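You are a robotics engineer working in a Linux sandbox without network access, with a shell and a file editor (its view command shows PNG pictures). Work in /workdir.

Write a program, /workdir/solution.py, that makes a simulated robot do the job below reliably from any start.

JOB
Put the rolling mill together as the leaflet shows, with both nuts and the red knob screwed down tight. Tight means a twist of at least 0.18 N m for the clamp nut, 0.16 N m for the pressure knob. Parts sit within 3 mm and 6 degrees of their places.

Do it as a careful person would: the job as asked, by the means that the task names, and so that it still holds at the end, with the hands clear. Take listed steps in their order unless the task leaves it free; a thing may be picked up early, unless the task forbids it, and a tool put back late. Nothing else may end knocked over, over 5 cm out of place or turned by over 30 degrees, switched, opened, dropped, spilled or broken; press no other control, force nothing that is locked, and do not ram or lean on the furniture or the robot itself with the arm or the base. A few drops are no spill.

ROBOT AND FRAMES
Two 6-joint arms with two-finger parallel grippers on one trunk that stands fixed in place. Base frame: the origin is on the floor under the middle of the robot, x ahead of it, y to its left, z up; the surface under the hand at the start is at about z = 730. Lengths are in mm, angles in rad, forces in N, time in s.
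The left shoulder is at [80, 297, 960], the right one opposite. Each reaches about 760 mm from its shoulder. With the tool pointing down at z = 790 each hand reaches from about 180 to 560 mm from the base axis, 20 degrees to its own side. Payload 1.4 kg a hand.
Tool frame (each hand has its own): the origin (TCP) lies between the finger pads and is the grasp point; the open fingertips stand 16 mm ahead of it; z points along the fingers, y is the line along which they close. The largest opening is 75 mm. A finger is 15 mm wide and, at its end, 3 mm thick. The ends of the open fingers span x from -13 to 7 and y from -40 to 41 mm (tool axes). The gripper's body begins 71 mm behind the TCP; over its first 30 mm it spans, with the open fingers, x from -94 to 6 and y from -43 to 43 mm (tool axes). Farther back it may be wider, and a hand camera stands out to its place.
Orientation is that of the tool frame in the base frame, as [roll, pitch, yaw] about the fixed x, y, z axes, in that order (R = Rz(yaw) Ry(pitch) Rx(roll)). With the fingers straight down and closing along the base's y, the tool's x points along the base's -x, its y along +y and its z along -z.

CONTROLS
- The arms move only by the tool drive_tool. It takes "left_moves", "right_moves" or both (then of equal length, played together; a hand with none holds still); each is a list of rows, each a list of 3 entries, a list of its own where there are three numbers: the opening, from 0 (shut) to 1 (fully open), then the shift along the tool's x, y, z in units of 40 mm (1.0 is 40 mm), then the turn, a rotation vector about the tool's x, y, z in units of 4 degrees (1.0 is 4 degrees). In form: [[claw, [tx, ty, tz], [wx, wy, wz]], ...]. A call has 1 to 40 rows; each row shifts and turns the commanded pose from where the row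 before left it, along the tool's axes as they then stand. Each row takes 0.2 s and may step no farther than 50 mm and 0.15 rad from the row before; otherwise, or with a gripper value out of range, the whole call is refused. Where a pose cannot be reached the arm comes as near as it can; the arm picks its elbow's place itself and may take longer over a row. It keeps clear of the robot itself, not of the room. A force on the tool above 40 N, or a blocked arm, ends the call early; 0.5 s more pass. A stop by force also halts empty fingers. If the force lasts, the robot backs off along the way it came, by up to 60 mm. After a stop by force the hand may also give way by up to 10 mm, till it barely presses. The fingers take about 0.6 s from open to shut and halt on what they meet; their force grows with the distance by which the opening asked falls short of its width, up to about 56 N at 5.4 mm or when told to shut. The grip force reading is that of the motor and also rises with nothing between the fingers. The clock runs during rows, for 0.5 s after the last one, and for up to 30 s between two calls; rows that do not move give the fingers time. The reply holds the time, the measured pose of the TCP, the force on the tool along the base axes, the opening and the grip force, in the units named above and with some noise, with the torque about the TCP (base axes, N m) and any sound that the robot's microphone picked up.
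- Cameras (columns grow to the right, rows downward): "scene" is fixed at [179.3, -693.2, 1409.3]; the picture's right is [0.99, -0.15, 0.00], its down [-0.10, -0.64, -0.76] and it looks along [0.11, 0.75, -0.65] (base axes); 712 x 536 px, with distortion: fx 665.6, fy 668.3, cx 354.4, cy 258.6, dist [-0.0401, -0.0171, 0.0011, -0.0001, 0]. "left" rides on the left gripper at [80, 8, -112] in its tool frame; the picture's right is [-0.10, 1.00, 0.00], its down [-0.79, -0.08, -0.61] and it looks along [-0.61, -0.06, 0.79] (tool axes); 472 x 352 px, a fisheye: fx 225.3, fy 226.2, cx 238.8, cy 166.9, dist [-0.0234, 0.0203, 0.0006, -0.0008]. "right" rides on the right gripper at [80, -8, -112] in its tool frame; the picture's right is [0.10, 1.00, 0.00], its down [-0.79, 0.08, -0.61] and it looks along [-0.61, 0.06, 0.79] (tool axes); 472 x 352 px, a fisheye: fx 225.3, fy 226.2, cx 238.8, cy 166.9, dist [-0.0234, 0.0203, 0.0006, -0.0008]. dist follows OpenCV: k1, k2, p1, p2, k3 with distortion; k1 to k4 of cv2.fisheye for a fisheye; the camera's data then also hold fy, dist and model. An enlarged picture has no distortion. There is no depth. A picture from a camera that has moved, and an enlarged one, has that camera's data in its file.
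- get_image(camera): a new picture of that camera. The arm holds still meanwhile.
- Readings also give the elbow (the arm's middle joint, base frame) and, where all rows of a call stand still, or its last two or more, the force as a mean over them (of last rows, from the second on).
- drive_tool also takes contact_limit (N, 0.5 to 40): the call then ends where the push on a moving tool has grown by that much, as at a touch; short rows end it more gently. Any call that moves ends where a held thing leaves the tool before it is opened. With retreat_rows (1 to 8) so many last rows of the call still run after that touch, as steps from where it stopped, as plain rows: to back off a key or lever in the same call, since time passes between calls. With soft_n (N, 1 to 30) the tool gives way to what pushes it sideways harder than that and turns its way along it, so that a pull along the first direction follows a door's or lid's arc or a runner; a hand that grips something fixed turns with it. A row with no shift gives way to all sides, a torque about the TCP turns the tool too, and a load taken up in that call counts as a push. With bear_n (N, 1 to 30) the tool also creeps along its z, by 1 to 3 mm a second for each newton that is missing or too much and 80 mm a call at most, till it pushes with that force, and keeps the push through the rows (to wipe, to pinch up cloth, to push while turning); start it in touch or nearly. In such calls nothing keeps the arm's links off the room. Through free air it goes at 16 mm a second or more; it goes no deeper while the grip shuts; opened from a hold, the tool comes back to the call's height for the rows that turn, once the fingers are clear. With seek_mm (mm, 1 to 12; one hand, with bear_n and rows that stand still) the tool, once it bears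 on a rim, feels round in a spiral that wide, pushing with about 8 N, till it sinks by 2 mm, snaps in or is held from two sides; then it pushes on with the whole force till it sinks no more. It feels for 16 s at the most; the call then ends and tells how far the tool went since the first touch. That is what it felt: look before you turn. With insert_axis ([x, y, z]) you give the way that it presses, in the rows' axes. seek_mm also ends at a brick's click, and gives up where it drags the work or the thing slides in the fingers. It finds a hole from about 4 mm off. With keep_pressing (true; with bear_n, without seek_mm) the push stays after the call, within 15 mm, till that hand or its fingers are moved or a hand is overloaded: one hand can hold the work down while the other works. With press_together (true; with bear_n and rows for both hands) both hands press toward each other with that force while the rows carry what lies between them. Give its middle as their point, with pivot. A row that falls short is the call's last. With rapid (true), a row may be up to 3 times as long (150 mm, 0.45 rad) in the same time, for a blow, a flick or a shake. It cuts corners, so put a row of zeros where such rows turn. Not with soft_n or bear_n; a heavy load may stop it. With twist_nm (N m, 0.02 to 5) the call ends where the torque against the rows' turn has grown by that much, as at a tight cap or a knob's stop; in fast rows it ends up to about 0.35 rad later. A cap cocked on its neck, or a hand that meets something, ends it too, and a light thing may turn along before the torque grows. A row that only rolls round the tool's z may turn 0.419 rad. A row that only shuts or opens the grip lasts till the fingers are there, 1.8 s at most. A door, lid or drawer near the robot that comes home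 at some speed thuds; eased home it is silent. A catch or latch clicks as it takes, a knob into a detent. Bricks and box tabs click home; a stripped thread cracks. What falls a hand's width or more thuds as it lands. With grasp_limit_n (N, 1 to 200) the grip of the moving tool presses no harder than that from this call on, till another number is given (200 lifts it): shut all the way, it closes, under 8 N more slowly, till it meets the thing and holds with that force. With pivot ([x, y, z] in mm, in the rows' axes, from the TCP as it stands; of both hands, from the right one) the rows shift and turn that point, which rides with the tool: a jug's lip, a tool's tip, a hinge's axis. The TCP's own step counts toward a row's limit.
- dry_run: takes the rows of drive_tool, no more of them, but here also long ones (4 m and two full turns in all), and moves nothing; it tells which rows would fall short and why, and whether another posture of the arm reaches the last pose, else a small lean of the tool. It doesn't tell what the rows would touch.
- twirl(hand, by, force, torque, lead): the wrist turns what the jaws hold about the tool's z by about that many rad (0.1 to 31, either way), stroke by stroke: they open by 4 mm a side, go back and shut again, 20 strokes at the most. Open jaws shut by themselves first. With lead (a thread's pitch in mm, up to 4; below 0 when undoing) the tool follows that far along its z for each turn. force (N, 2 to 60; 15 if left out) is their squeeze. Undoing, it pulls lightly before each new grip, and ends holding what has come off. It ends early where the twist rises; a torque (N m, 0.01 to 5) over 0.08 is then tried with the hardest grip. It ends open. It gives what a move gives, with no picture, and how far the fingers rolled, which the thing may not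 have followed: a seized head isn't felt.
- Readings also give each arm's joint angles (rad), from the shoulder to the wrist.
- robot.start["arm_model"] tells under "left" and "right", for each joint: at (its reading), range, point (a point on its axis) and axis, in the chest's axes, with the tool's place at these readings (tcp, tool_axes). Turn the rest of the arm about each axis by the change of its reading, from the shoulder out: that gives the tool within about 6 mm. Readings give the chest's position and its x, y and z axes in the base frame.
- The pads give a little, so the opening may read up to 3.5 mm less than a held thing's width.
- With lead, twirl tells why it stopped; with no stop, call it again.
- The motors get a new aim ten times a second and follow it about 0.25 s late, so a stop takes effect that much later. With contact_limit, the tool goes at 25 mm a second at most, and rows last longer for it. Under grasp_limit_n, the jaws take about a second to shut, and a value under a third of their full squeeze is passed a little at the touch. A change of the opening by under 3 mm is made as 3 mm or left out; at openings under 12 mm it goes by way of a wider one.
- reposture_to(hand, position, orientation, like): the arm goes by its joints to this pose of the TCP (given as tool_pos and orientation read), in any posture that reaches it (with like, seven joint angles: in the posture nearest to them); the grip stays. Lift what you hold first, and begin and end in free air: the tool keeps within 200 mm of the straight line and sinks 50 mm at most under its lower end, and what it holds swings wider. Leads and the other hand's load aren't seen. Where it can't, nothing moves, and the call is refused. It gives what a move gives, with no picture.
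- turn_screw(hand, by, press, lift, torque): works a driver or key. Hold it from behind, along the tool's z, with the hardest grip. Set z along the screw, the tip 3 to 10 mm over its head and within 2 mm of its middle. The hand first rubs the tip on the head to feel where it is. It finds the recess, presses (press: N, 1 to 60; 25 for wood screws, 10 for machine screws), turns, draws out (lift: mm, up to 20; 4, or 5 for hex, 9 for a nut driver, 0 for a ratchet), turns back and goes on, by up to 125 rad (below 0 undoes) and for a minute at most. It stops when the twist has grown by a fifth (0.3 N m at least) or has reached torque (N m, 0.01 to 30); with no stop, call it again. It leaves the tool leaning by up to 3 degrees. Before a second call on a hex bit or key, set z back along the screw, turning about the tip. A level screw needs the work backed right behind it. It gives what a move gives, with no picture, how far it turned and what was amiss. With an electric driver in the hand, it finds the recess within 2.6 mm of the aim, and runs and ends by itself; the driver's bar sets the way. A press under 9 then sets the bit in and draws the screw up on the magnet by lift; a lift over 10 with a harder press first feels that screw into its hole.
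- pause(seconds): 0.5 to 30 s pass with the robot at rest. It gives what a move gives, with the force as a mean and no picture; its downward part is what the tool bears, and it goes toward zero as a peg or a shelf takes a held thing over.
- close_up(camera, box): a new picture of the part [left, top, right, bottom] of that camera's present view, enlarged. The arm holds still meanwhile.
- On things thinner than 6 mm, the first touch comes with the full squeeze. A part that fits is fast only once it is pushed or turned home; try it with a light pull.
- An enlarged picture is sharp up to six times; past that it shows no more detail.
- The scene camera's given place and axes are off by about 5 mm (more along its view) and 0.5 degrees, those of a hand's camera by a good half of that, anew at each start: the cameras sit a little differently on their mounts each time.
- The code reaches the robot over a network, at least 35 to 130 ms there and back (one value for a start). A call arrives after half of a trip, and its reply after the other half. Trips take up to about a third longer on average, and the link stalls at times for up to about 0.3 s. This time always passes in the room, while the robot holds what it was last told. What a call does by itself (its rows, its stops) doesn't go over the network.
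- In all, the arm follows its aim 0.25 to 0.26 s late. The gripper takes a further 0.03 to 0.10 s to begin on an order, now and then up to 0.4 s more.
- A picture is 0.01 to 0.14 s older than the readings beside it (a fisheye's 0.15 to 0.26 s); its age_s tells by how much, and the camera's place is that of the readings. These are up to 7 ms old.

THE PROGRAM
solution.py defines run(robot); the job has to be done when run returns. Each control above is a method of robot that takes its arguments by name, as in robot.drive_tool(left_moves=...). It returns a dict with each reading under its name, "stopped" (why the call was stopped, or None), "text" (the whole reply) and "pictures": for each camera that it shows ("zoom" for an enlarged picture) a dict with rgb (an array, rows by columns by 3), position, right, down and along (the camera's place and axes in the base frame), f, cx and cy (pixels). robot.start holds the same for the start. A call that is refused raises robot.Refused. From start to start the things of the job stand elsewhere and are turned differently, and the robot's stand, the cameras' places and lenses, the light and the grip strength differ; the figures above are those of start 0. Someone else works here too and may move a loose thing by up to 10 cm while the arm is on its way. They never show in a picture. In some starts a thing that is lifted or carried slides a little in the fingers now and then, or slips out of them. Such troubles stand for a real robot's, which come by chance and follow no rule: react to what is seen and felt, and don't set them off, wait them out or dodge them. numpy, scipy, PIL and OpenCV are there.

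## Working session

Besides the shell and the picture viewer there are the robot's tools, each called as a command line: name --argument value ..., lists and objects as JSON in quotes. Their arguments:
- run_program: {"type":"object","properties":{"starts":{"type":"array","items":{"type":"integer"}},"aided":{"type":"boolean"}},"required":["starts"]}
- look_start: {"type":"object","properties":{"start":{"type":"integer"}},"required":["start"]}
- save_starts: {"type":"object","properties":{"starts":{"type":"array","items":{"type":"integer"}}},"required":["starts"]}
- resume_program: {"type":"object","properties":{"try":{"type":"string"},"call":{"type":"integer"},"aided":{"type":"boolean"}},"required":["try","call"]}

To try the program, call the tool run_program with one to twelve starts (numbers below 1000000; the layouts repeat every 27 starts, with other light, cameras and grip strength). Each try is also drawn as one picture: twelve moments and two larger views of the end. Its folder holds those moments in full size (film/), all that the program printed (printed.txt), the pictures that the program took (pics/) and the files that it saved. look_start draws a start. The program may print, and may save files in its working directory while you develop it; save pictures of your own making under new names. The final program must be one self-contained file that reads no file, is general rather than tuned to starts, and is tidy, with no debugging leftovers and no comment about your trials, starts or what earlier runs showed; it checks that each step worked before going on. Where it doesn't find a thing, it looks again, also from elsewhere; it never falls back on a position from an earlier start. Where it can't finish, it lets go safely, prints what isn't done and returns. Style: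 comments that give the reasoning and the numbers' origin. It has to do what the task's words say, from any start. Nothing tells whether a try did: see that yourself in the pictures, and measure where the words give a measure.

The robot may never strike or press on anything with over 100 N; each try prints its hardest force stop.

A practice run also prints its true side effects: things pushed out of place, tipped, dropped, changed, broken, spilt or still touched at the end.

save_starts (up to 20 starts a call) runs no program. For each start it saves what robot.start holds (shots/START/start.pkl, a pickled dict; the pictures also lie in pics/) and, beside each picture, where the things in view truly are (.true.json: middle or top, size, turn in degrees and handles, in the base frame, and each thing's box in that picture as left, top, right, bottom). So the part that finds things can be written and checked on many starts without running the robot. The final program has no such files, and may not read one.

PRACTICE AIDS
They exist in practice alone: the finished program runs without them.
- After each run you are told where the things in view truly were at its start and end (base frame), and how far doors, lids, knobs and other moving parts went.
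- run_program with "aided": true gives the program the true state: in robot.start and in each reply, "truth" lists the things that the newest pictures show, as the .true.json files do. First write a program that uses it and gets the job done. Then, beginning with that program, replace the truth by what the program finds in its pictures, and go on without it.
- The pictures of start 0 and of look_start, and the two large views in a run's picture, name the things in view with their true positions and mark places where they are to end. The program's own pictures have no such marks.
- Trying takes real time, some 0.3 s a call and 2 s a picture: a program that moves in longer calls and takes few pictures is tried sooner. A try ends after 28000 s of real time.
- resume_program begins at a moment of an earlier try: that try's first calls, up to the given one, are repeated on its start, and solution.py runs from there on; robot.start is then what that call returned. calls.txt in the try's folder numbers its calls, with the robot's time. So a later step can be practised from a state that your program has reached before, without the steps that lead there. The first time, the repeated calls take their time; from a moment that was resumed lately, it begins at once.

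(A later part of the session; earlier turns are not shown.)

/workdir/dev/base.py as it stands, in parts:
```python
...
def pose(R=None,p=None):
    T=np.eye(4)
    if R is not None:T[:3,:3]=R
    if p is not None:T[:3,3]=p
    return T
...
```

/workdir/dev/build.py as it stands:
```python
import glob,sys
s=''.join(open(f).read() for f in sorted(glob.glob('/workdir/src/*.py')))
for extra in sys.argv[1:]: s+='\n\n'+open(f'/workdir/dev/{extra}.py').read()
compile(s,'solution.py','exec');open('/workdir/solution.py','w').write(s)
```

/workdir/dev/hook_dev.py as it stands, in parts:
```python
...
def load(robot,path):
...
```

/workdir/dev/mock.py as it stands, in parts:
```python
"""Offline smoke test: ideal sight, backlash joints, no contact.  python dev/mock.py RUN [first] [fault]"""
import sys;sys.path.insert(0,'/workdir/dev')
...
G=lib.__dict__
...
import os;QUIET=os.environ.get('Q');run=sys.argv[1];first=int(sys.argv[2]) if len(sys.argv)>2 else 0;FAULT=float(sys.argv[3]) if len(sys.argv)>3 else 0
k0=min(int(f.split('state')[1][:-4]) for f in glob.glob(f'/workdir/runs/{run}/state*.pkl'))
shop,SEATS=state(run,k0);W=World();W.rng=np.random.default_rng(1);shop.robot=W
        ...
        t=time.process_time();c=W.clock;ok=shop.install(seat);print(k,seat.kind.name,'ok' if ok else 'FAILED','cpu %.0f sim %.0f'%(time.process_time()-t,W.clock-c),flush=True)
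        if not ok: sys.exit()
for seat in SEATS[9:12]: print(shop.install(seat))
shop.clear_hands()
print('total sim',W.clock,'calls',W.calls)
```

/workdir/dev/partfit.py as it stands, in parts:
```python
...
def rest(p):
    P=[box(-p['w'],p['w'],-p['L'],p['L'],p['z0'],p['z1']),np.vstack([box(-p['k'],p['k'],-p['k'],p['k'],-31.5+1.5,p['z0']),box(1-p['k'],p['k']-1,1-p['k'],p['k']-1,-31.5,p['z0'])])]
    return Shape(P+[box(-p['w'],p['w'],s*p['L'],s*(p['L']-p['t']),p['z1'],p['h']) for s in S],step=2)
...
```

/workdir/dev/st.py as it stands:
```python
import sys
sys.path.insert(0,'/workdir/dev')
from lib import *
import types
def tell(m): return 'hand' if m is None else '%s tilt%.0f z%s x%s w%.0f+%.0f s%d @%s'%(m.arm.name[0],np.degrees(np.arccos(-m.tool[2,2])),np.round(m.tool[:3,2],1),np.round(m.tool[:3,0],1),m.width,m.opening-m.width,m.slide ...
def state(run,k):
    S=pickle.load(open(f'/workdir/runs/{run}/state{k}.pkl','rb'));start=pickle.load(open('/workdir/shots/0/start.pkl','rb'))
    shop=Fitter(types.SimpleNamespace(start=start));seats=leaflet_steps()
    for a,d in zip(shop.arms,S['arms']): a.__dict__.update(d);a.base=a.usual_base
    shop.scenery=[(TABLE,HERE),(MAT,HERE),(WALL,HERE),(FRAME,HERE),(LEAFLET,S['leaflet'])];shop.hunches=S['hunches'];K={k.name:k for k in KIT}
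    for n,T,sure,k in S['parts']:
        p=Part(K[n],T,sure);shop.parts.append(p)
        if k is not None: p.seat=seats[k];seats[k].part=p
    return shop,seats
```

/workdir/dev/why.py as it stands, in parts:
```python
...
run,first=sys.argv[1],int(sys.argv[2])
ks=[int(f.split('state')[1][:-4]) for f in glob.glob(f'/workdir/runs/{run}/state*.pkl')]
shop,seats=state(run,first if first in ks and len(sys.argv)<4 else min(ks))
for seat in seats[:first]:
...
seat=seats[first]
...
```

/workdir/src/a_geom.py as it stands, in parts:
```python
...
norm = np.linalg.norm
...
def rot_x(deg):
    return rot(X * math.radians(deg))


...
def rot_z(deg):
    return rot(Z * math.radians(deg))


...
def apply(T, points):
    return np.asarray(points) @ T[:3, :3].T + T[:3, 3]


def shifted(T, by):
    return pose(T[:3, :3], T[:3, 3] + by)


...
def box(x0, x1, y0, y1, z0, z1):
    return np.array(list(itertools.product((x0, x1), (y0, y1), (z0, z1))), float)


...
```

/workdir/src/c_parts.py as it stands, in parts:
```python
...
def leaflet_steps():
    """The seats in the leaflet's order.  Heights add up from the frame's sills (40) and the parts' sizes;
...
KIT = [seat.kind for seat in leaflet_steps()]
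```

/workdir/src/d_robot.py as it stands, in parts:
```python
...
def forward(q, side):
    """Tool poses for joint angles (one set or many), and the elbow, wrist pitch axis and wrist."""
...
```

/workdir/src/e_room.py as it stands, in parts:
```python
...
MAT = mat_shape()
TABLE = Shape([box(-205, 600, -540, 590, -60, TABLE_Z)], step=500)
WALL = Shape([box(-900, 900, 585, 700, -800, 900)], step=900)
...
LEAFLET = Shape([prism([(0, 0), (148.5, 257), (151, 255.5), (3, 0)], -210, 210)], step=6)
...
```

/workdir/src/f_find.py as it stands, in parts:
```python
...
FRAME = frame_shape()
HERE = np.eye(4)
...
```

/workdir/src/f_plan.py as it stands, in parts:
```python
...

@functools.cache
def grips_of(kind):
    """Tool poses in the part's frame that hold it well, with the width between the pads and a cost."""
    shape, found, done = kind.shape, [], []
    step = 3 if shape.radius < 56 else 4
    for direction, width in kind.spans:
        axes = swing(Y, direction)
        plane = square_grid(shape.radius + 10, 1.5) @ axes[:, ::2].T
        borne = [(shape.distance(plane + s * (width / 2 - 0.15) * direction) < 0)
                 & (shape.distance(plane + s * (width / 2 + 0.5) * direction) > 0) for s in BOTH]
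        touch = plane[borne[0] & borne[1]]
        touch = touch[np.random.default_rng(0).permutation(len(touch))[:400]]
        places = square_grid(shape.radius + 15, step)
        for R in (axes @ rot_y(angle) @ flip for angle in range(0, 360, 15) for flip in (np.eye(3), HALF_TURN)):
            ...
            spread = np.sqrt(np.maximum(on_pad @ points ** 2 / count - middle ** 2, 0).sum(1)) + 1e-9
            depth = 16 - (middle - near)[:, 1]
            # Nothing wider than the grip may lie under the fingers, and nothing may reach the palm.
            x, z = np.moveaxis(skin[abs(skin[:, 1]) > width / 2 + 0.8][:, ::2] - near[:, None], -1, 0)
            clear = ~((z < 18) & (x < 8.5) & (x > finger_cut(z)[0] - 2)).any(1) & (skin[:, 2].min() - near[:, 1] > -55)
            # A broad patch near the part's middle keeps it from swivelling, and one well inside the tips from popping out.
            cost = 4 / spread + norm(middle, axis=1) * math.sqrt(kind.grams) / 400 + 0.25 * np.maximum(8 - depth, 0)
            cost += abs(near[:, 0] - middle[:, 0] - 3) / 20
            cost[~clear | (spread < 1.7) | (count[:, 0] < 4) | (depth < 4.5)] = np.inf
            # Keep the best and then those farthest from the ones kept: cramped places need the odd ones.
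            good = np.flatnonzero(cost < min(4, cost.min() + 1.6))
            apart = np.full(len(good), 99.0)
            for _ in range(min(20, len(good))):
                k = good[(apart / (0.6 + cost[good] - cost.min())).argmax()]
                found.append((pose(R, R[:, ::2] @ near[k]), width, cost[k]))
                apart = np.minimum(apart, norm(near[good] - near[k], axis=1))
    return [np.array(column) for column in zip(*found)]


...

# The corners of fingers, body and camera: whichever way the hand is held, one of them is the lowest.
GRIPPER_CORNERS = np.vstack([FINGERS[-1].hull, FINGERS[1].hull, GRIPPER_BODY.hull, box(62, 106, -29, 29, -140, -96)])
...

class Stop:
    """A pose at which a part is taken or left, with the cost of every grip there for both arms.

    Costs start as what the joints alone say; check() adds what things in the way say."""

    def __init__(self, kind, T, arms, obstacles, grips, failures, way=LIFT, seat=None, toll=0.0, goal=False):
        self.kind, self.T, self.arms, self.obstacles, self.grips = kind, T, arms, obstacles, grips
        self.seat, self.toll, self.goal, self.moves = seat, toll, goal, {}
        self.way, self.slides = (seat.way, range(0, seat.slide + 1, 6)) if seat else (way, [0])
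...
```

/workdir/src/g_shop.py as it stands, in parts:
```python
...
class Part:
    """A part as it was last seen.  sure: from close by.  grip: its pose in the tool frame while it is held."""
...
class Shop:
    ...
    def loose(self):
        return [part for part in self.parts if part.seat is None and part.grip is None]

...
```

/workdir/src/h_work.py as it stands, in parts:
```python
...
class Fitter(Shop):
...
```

```bash
cd /workdir; python - <<'E'
s=open('src/f_plan.py').read()
s=s.replace('''    step = 3 if shape.radius < 56 else 4
''','''    step = 2 if shape.radius < 30 else 3 if shape.radius < 56 else 4
    ups = np.unique(np.round([rest[2, :3] @ twin[:3, :3] for rest in kind.rests for twin in kind.twins], 3), axis=0)
''')
s=s.replace('''            cost[~clear | (spread < 1.7) | (count[:, 0] < 4) | (depth < 4.5)] = np.inf
            # Keep the best and then those farthest from the ones kept: cramped places need the odd ones.
            good = np.flatnonzero(cost < min(4, cost.min() + 1.6))
            apart = np.full(len(good), 99.0)
            for _ in range(min(20, len(good))):
                k = good[(apart / (0.6 + cost[good] - cost.min())).argmax()]
                found.append((pose(R, R[:, ::2] @ near[k]), width, cost[k]))
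                apart = np.minimum(apart, norm(near[good] - near[k], axis=1))
''','''            cost[~clear | (count[:, 0] < 3) | (depth < 3.5) | (cost > 6)] = np.inf
            # Keep the best and then those farthest from the ones kept: cramped places need the odd ones.
            good, kept = np.flatnonzero(cost < min(4, cost.min() + 1.6)), []
            apart = np.full(len(good), 99.0)
            while len(kept) < 20 and (apart > 2.5).any():
                kept.append(good[(apart / (0.6 + cost[good] - cost.min())).argmax()])
                apart = np.minimum(apart, norm(near[good] - near[kept[-1]], axis=1))
            # For each way of lying, also the best that keeps the hand 1.5 mm off the ground.
            for up in ups[ups @ R[:, 2] < 0]:
                lowest = near @ (up @ R)[::2] + (GRIPPER_CORNERS @ (up @ R)).min() - abs(up @ R[:, 1]) * (width + 14) / 2
                allowed = np.where(lowest > (shape.hull @ up).min() + 1.5, cost, np.inf)
                kept += [allowed.argmin()] * int(allowed.min() < np.inf)
            found += [(pose(R, R[:, ::2] @ near[k]), width, cost[k]) for k in sorted(set(kept))]
''')
a=s.index("# The corners of fingers");b=s.index("class Stop")
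blk=s[a:b];s=s[:a]+s[b:]
s=s.replace("@functools.cache\ndef grips_of",blk+"@functools.cache\ndef grips_of")
open('src/f_plan.py','w').write(s)
s=open('dev/st.py').read()
s=s.replace("def state(run,k):\n",'''def truth_state(s):
    start=pickle.load(open(f'/workdir/shots/{s}/start.pkl','rb'));shop=Fitter(types.SimpleNamespace(start=start));K={k.name:k for k in KIT};T={}
    for f in glob.glob(f'/workdir/shots/{s}/pics/*.true.json'):
        d=json.load(open(f))
        for t in d if isinstance(d,list) else d.get('things',d): T[(t['name'],tuple(t['centre']))]=t
    o=np.array([t['centre'] for t in T.values() if t['name']=='bridge plate'][0])*[1,1,0]+[35,247,739]
    for a in shop.arms:
        a.base=a.usual_base=pose(p=-o);a.q=np.array([0.25*a.side,-0.35,1.35,1.35,0,0]);a.aim=a.reading=forward(a.q,a.side)[0]
    for t in T.values():
        k=K[t['name']];c=np.array(t['centre'])-o;h=t['foot_top_z'][1]-t['foot_top_z'][0];bb=box(*np.c_[k.shape.low,k.shape.high].ravel())
        Rs=[rot_z(a)@rot_x(t['tilt'])@rot_z(-a) for a in range(0,360,15)];R=rot_z(t['yaw']+90)@min(Rs,key=lambda R:round(abs(np.ptp(bb@R[2])-h)))
        U=pose(R,c-R@k.shape.middle);low=apply(U,k.shape.hull)[:,2].min();g=0 if abs(low)<2 else -9 if abs(low+9)<2 else low
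        shop.parts.append(Part(k,shifted(U,(g-low)*Z)))
    shop.scenery=[(TABLE,HERE),(MAT,HERE),(WALL,HERE),(FRAME,HERE),(LEAFLET,pose(p=(275,-10,-9)))]
    return shop,leaflet_steps()
def state(run,k):
    if run.isdigit(): return truth_state(int(run))
''')
open('dev/st.py','w').write(s)
s=open('dev/mock.py').read()
s=s.replace("k0=min(int(f.split('state')[1][:-4]) for f in glob.glob(f'/workdir/runs/{run}/state*.pkl'))","k0=min([int(f.split('state')[1][:-4]) for f in glob.glob(f'/workdir/runs/{run}/state*.pkl')],default=0)")
s=s.replace("        if not ok: sys.exit()\n","""        if not ok:
            if any(a.held for a in shop.arms): sys.exit()
            p=min((p for p in shop.loose() if p.kind is seat.kind),key=lambda p:not p.sure);w=min(W.parts,key=lambda w:norm(w.T-p.T));w.T=p.T=seat.T;p.seat=seat;seat.part=p
""")
open('dev/mock.py','w').write(s)
s=open('dev/why.py').read()
s=s.replace("else min(ks))","else min(ks,default=0))");open('dev/why.py','w').write(s)
E
cat > /tmp/t.py <<'E'
import sys;sys.path.insert(0,'/workdir/dev')
from st import *
for k in dict.fromkeys(KIT):
    t=time.time();G=grips_of(k);print(k.name,len(G[0]),'%.1f'%(time.time()-t),G[2].min().round(1),G[2].max().round(1))
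E
OMP_NUM_THREADS=1 python /tmp/t.py
cat > dev/mockall.sh <<'E'
mkdir -p /workdir/mock; cd /workdir
echo "$@" | tr ' ' '\n' | xargs -P ${P:-2} -I{} sh -c 'OMP_NUM_THREADS=1 nice timeout 1500 python dev/mock.py {} > mock/{}.txt 2>&1'
E
OMP_NUM_THREADS=1 Q=1 python dev/mock.py 20 12 | uniq -c
```

```text
short bearing block 1491 0.4 0.4 2.2
plain roller 217 0.1 0.7 4.5
tall bearing block 1485 0.6 0.5 2.2
dimpled roller 460 0.1 0.6 4.5
pressure yoke 763 0.4 0.7 4.0
steel gear 273 0.0 0.6 2.5
gear guard 1963 0.8 0.5 2.6
hand wheel 266 0.0 1.2 3.9
feed rest 986 0.1 1.2 5.7
bridge plate 485 0.1 0.6 3.4
clamp nut 560 0.0 1.6 4.6
pressure knob 493 0.0 1.5 2.8
      1 12 bridge plate ok cpu 1 sim 53
      1    arc left 208 14.999999999999996
      1 13 clamp nut ok cpu 5 sim 215
      1    arc left 240 0.0
      1 14 clamp nut ok cpu 3 sim 225
      1    arc left 216 14.999999999999996
      1 15 pressure knob ok cpu 3 sim 235
      3 True
      1 total sim 759.8000000000327 calls 334
```

```bash
cd /workdir; echo '{"truth":1,"extra_views":2}' > dev/cfg.json; python dev/build.py hook_dev; grep -n "def run" solution.py; rm -rf /workdir/srcm; (P=1 nohup bash dev/mockall.sh $(seq 0 26) > /dev/null 2>&1 &)
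```

```text
970:def runway(arm, q, clearance, margin=24.0):
2212:def run(robot):
2292:def run(robot):
```

run_program --starts '[21,5,0,3]' --aided true

```text
start 21: the program ran to its end; ended at 2139 s after 1012 calls; force stops 0; side effects: none; picture: runs/024_start21/film.png
truly, at the start (base frame, mm): short bearing block middle [435.0, 378.0, 748.0], turned 98.0 degrees; short bearing block middle [392.0, -77.0, 748.0], turned -2.0 degrees; tall bearing block middle [526.0, 121.0, 756.0], turned -121.0 degrees; tall bearing block middle [466.0, 293.0, 756.0], turned -9.0 degrees; plain roller middle [552.0, 465.0, 747.0], turned -11.0 degrees; dimpled roller middle [316.0, 216.0, 756.0], turned 22.0 degrees; pressure yoke middle [289.0, -163.0, 752.0], turned -90.0 degrees; bridge plate middle [366.0, -163.0, 752.0], turned -90.0 degrees; steel gear middle [230.0, -124.0, 747.0], turned 1.0 degrees; steel gear middle [577.0, -51.0, 747.0], turned -63.0 degrees; gear guard middle [444.0, -38.0, 789.0], turned -84.0 degrees; hand wheel middle [269.0, 385.0, 749.0], turned 6.0 degrees; feed rest middle [255.0, 103.0, 770.0], turned -88.0 degrees; clamp nut middle [615.0, -277.0, 737.0], turned 50.0 degrees; clamp nut middle [287.0, -295.0, 737.0], turned 68.0 degrees; pressure knob middle [496.0, -142.0, 752.0], turned 46.0 degrees
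truly, at the end (base frame, mm): short bearing block middle [402.0, 128.0, 788.0], turned 90.0 degrees; short bearing block middle [402.0, 40.0, 788.0], turned -90.0 degrees; tall bearing block middle [402.0, 40.0, 815.0], turned -90.0 degrees; tall bearing block middle [402.0, 128.0, 815.0], turned -90.0 degrees; plain roller middle [402.0, 84.0, 791.0], turned -90.0 degrees; dimpled roller middle [403.0, 72.0, 825.0], turned -90.0 degrees; pressure yoke middle [402.0, 84.0, 845.0], turned -90.0 degrees; bridge plate middle [402.0, 85.0, 866.0], turned -90.0 degrees; steel gear middle [403.0, 20.0, 790.0], turned -90.0 degrees; steel gear middle [577.0, -51.0, 747.0], turned -63.0 degrees; gear guard middle [402.0, 12.0, 801.0], turned -89.0 degrees; hand wheel middle [402.0, 152.0, 790.0], turned -90.0 degrees; feed rest middle [353.0, 84.0, 782.0], turned -89.0 degrees; clamp nut middle [615.0, -277.0, 737.0], turned 50.0 degrees; clamp nut middle [287.0, -295.0, 737.0], turned 68.0 degrees; pressure knob middle [402.0, 85.0, 885.0], turned 64.0 degrees
the left arm was stopped: stopped in row 1 (left hand): the held thing left the tool; the commanded pose is now the measured one
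no way to take the steel gear was found
no way to take the steel gear was found
no way to take the steel gear was found
no way to take the steel gear was found
no way to take the steel gear was found
no way to take the steel gear was found
no way to take the steel gear was found
no way to take the steel gear was found
FAILED 8
no way to take the clamp nut was found
no way to take the clamp nut was found
no way to take the clamp nut was found
no way to take the clamp nut was found
no way to take the clamp nut was found
no way to take the clamp nut was found
no way to take the clamp nut was found
no way to take the clamp nut was found
FAILED 13
no way to take the clamp nut was found
no way to take the clamp nut was found
no way to take the clamp nut was found
no way to take the clamp nut was found
no way to take the clamp nut was found
no way to take the clamp nut was found
no way to take the clamp nut was found
no way to take the clamp nut was found
FAILED 14
the hand did not get round the pressure knob
the left arm was stopped: stopped in row 10 (left hand): the torque grew by the amount asked; the commanded pose is now the measured one
the left arm was stopped: stopped in row 4 (left hand): the torque grew by the amount asked; the commanded pose is now the measured one
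the left arm was stopped: stopped in row 4 (left hand): the torque grew by the amount asked; the commanded pose is now the measured one
the left arm was stopped: stopped in row 4 (left hand): the torque grew by the amount asked; the commanded pose is now the measured one
the left arm was stopped: stopped in row 4 (left hand): the torque grew by the amount asked; the commanded pose is now the measured one
the left arm was stopped: stopped in row 4 (left hand): the torque grew by the amount asked; the commanded pose is now the measured one
the left arm was stopped: stopped in row 4 (left hand): the torque grew by the amount asked; the commanded pose is now the measured one
FAILED 15
final [True, True, True]

start 5: the program ran to its end; ended at 192 s after 66 calls; force stops 0; side effects: none; picture: runs/024_start5/film.png
truly, at the start (base frame, mm): short bearing block middle [461.0, 321.0, 745.0], turned 151.0 degrees; short bearing block middle [554.0, 397.0, 739.0], turned 110.0 degrees; tall bearing block middle [365.0, -22.0, 756.0], turned 93.0 degrees; tall bearing block middle [495.0, 91.0, 756.0], turned 76.0 degrees; plain roller middle [369.0, 272.0, 756.0], turned 116.0 degrees; dimpled roller middle [461.0, 196.0, 756.0], turned -90.0 degrees; pressure yoke middle [392.0, -291.0, 752.0], turned -90.0 degrees; bridge plate middle [466.0, -263.0, 752.0], turned -90.0 degrees; steel gear middle [574.0, -382.0, 747.0], turned 80.0 degrees; steel gear middle [646.0, -348.0, 756.0], turned -77.0 degrees; gear guard middle [410.0, -167.0, 789.0], turned 91.0 degrees; hand wheel middle [537.0, 202.0, 749.0], turned -5.0 degrees; feed rest middle [500.0, -162.0, 770.0], turned 38.0 degrees; clamp nut middle [381.0, -66.0, 746.0], turned -44.0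 degrees; clamp nut middle [646.0, 4.0, 746.0], turned -176.0 degrees; pressure knob middle [593.0, -132.0, 752.0], turned -148.0 degrees
truly, at the end (base frame, mm): short bearing block middle [461.0, 321.0, 745.0], turned 151.0 degrees; short bearing block middle [554.0, 397.0, 739.0], turned 110.0 degrees; tall bearing block middle [365.0, -22.0, 756.0], turned 93.0 degrees; tall bearing block middle [495.0, 91.0, 756.0], turned 76.0 degrees; plain roller middle [369.0, 272.0, 756.0], turned 116.0 degrees; dimpled roller middle [461.0, 196.0, 756.0], turned -90.0 degrees; pressure yoke middle [392.0, -291.0, 752.0], turned -90.0 degrees; bridge plate middle [466.0, -263.0, 752.0], turned -90.0 degrees; steel gear middle [574.0, -382.0, 747.0], turned 80.0 degrees; steel gear middle [646.0, -348.0, 756.0], turned -77.0 degrees; gear guard middle [410.0, -167.0, 789.0], turned 91.0 degrees; hand wheel middle [537.0, 202.0, 749.0], turned -5.0 degrees; feed rest middle [500.0, -162.0, 770.0], turned 38.0 degrees; clamp nut middle [381.0, -66.0, 746.0], turned -44.0 degrees; clamp nut middle [646.0, 4.0, 746.0], turned -176.0 degrees; pressure knob middle [593.0, -132.0, 752.0], turned -148.0 degrees
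Traceback (most recent call last):
  File "solution.py", line 2301, in run
    shop=Dev(robot);first=0;shop.get_bearings();shop.survey()
                            ~~~~~~~~~~~~~~~~~^^
  File "solution.py", line 1633, in get_bearings
    self.calibrate_arm(arm)
    ~~~~~~~~~~~~~~~~~~^^^^^
  File "solution.py", line 1667, in calibrate_arm
    raise Setback(f'the {arm.name} camera cannot make out the frame')
<run_path>.Setback: the right camera cannot make out the frame

start 0: the program ran to its end; ended at 2967 s after 1278 calls; force stops 0; side effects: none; picture: runs/024_start0/film.png
truly, at the start (base frame, mm): short bearing block middle [379.0, 435.0, 739.0], turned 74.0 degrees; short bearing block middle [263.0, 124.0, 748.0], turned -77.0 degrees; tall bearing block middle [517.0, 433.0, 742.0], turned 61.0 degrees; tall bearing block middle [503.0, 149.0, 756.0], turned -61.0 degrees; plain roller middle [293.0, 307.0, 756.0], turned -90.0 degrees; dimpled roller middle [361.0, 296.0, 756.0], turned -90.0 degrees; pressure yoke middle [289.0, -163.0, 752.0], turned -90.0 degrees; bridge plate middle [366.0, -163.0, 752.0], turned -90.0 degrees; steel gear middle [415.0, -299.0, 747.0], turned 123.0 degrees; steel gear middle [230.0, -78.0, 747.0], turned -145.0 degrees; gear guard middle [519.0, -227.0, 789.0], turned -78.0 degrees; hand wheel middle [559.0, 310.0, 749.0], turned -180.0 degrees; feed rest middle [432.0, 245.0, 770.0], turned 175.0 degrees; clamp nut middle [550.0, 40.0, 746.0], turned 138.0 degrees; clamp nut middle [281.0, -262.0, 746.0], turned 87.0 degrees; pressure knob middle [402.0, -72.0, 752.0], turned -77.0 degrees
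truly, at the end (base frame, mm): short bearing block middle [404.0, 39.0, 788.0], turned 90.0 degrees; short bearing block middle [403.0, 127.0, 788.0], turned 90.0 degrees; tall bearing block middle [403.0, 127.0, 815.0], turned -89.0 degrees; tall bearing block middle [404.0, 39.0, 815.0], turned -90.0 degrees; plain roller middle [403.0, 83.0, 791.0], turned -90.0 degrees; dimpled roller middle [403.0, 71.0, 825.0], turned -89.0 degrees; pressure yoke middle [403.0, 83.0, 845.0], turned -90.0 degrees; bridge plate middle [403.0, 82.0, 866.0], turned -90.0 degrees; steel gear middle [415.0, -299.0, 747.0], turned 123.0 degrees; steel gear middle [230.0, -78.0, 747.0], turned -145.0 degrees; gear guard middle [404.0, 11.0, 801.0], turned -89.0 degrees; hand wheel middle [403.0, 152.0, 790.0], turned -90.0 degrees; feed rest middle [354.0, 83.0, 782.0], turned -89.0 degrees; clamp nut middle [551.0, 40.0, 746.0], turned 139.0 degrees; clamp nut middle [425.0, 39.0, 878.0], turned -78.0 degrees; pressure knob middle [430.0, 361.0, 752.0], turned -143.0 degrees
 left the tool; the commanded pose is now the measured one
no way to take the steel gear was found
no way to take the steel gear was found
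no way to take the steel gear was found
no way to take the steel gear was found
no way to take the steel gear was found
no way to take the steel gear was found
no way to take the steel gear was found
no way to take the steel gear was found
FAILED 7
no way to take the steel gear was found
no way to take the steel gear was found
no way to take the steel gear was found
no way to take the steel gear was found
no way to take the steel gear was found
no way to take the steel gear was found
no way to take the steel gear was found
no way to take the steel gear was found
FAILED 8
the left arm was stopped: stopped in row 25 (left hand): the torque grew by the amount asked; the commanded pose is now the measured one
the left arm was stopped: stopped in row 3 (left hand): the torque grew by the amount asked; the commanded pose is now the measured one
the left arm was stopped: stopped in row 4 (left hand): the torque grew by the amount asked; the commanded pose is now the measured one
the left arm was stopped: stopped in row 4 (left hand): the torque grew by the amount asked; the commanded pose is now the measured one
the left arm was stopped: stopped in row 4 (left hand): the torque grew by the amount asked; the commanded pose is now the measured one
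the left arm was stopped: stopped in row 4 (left hand): the torque grew by the amount asked; the commanded pose is now the measured one
the left arm was stopped: stopped in row 4 (left hand): the torque grew by the amount asked; the commanded pose is now the measured one
the left arm was stopped: stopped in row 4 (left hand): the torque grew by the amount asked; the commanded pose is now the measured one
FAILED 13
no way to take the clamp nut was found
no way to take the clamp nut was found
no way to take the clamp nut was found
no way to take the clamp nut was found
no way to take the clamp nut was found
no way to take the clamp nut was found
no way to take the clamp nut was found
no way to take the clamp nut was found
FAILED 14
the pressure knob is not where it was
the pressure knob is not where it was
the hand did not get round the pressure knob
the hand did not get round the pressure knob
the hand did not get round the pressure knob
the hand did not get round the pressure knob
the pressure knob does not go in
the pressure knob is not where it was
FAILED 15
final [True, True, True]

start 3: the program ran to its end; ended at 3536 s after 1579 calls; force stops 0; side effects: none; picture: runs/024_start3/film.png
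truly, at the start (base frame, mm): short bearing block middle [453.0, 463.0, 748.0], turned -124.0 degrees; short bearing block middle [657.0, 456.0, 739.0], turned 96.0 degrees; tall bearing block middle [275.0, 345.0, 751.0], turned 29.0 degrees; tall bearing block middle [648.0, 303.0, 747.0], turned -24.0 degrees; plain roller middle [371.0, 527.0, 752.0], turned -87.0 degrees; dimpled roller middle [541.0, 551.0, 747.0], turned -175.0 degrees; pressure yoke middle [339.0, -63.0, 752.0], turned -90.0 degrees; bridge plate middle [416.0, -63.0, 752.0], turned -90.0 degrees; steel gear middle [532.0, 213.0, 756.0], turned 21.0 degrees; steel gear middle [328.0, 81.0, 756.0], turned 13.0 degrees; gear guard middle [463.0, 34.0, 789.0], turned -15.0 degrees; hand wheel middle [525.0, 355.0, 752.0], turned -18.0 degrees; feed rest middle [449.0, 284.0, 770.0], turned 154.0 degrees; clamp nut middle [288.0, -44.0, 741.0], turned 83.0 degrees; clamp nut middle [413.0, 40.0, 746.0], turned -116.0 degrees; pressure knob middle [617.0, -120.0, 748.0], turned -27.0 degrees
truly, at the end (base frame, mm): short bearing block middle [453.0, 139.0, 788.0], turned -90.0 degrees; short bearing block middle [453.0, 227.0, 788.0], turned 90.0 degrees; tall bearing block middle [452.0, 139.0, 815.0], turned -90.0 degrees; tall bearing block middle [452.0, 227.0, 815.0], turned 90.0 degrees; plain roller middle [453.0, 183.0, 791.0], turned 90.0 degrees; dimpled roller middle [452.0, 172.0, 825.0], turned -90.0 degrees; pressure yoke middle [453.0, 183.0, 845.0], turned -90.0 degrees; bridge plate middle [453.0, 183.0, 866.0], turned -90.0 degrees; steel gear middle [533.0, 213.0, 756.0], turned 21.0 degrees; steel gear middle [329.0, 81.0, 756.0], turned 13.0 degrees; gear guard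 middle [452.0, 111.0, 801.0], turned -90.0 degrees; hand wheel middle [453.0, 252.0, 790.0], turned -90.0 degrees; feed rest middle [404.0, 183.0, 782.0], turned 90.0 degrees; clamp nut middle [474.0, 139.0, 878.0], turned -72.0 degrees; clamp nut middle [414.0, 40.0, 746.0], turned -116.0 degrees; pressure knob middle [453.0, 183.0, 885.0], turned 112.0 degrees
d
no way to take the steel gear was found
no way to take the steel gear was found
no way to take the steel gear was found
no way to take the steel gear was found
no way to take the steel gear was found
no way to take the steel gear was found
no way to take the steel gear was found
FAILED 7
no way to take the steel gear was found
no way to take the steel gear was found
no way to take the steel gear was found
no way to take the steel gear was found
no way to take the steel gear was found
no way to take the steel gear was found
no way to take the steel gear was found
no way to take the steel gear was found
FAILED 8
the left arm was stopped: stopped in row 16 (left hand): the torque grew by the amount asked; the commanded pose is now the measured one
the left arm was stopped: stopped in row 3 (left hand): the torque grew by the amount asked; the commanded pose is now the measured one
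the left arm was stopped: stopped in row 4 (left hand): the torque grew by the amount asked; the commanded pose is now the measured one
the left arm was stopped: stopped in row 3 (left hand): the torque grew by the amount asked; the commanded pose is now the measured one
the left arm was stopped: stopped in row 4 (left hand): the torque grew by the amount asked; the commanded pose is now the measured one
the left arm was stopped: stopped in row 3 (left hand): the torque grew by the amount asked; the commanded pose is now the measured one
the left arm was stopped: stopped in row 4 (left hand): the torque grew by the amount asked; the commanded pose is now the measured one
the left arm was stopped: stopped in row 3 (left hand): the torque grew by the amount asked; the commanded pose is now the measured one
FAILED 13
no way to take the clamp nut was found
no way to take the clamp nut was found
no way to take the clamp nut was found
no way to take the clamp nut was found
no way to take the clamp nut was found
no way to take the clamp nut was found
no way to take the clamp nut was found
no way to take the clamp nut was found
FAILED 14
the hand did not get round the pressure knob
the pressure knob does not sit in its place
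the pressure knob does not sit in its place
the pressure knob does not sit in its place
the pressure knob does not sit in its place
the pressure knob does not go in
the pressure knob does not go in
the left arm was stopped: stopped in row 21 (left hand): the torque grew by the amount asked; the commanded pose is now the measured one
FAILED 15
final [True, True, True]
```

```bash
cd /workdir && ls src dev runs | head -120 && wc -l src/*.py && ps aux | grep -c mock && grep FAILED mock/*.txt | head -40
```

```text
dev:
__pycache__
base.py
bench.py
build.py
cal.pkl
cal.py
cal2.py
cal3.py
cfg.json
det.py
fing.py
fing2.py
found0.pkl
found14.pkl
found16.pkl
found17.pkl
found18.pkl
found21.pkl
found3.pkl
found8.pkl
found9.pkl
framefit.pkl
hook_dev.py
hook_exp.py
hook_survey.py
lib.py
matfit.py
meas.py
mock.py
mockall.sh
montage.py
o1.txt
o2.txt
partfit.py
plan.py
prof
rect.py
sag.py
shapefit.py
show.py
showp.py
st.py
t.py
t2.py
tri.py
v.py
why.py
x_screw.py
x_twirl.py

runs:
002_start1
004_start9
005_start0
006_start0
006_start15
006_start18
006_start23
006_start9
007_start15
008_start1
008_start23
009_start1
010_start1
011_start1
012_start1
013_start1
013_start4
013_start6
014_start0
015_start14
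015_start16
015_start17
015_start18
015_start21
015_start3
015_start8
015_start9
016_start17
016_start21
017_start1
017_start17
017_start2
017_start21
018_start21
019_start21
020_start1
020_start2
020_start20
020_start21
021_start1
022_start1
023_start1
024_start0
024_start21
024_start3
024_start5

src:
a_geom.py
b_view.py
c_parts.py
d_robot.py
e_room.py
f_find.py
f_plan.py
g_shop.py
h_work.py
   222 src/a_geom.py
   216 src/b_view.py
   185 src/c_parts.py
   274 src/d_robot.py
   136 src/e_room.py
   247 src/f_find.py
   190 src/f_plan.py
   280 src/g_shop.py
   474 src/h_work.py
  2224 total
1
mock/1.txt:2 plain roller FAILED cpu 3 sim 42
mock/12.txt:14 clamp nut FAILED cpu 6 sim 11
mock/13.txt:5 dimpled roller FAILED cpu 6 sim 47
mock/17.txt:6 pressure yoke FAILED cpu 4 sim 95
mock/18.txt:6 pressure yoke FAILED cpu 3 sim 53
mock/23.txt:11 feed rest FAILED cpu 5 sim 7
mock/24.txt:5 dimpled roller FAILED cpu 9 sim 40
mock/3.txt:5 dimpled roller FAILED cpu 2 sim 35
mock/4.txt:15 pressure knob FAILED cpu 8 sim 8
mock/7.txt:1 short bearing block FAILED cpu 6 sim 15
mock/8.txt:14 clamp nut FAILED cpu 8 sim 17
mock/9.txt:5 dimpled roller FAILED cpu 16 sim 119
```

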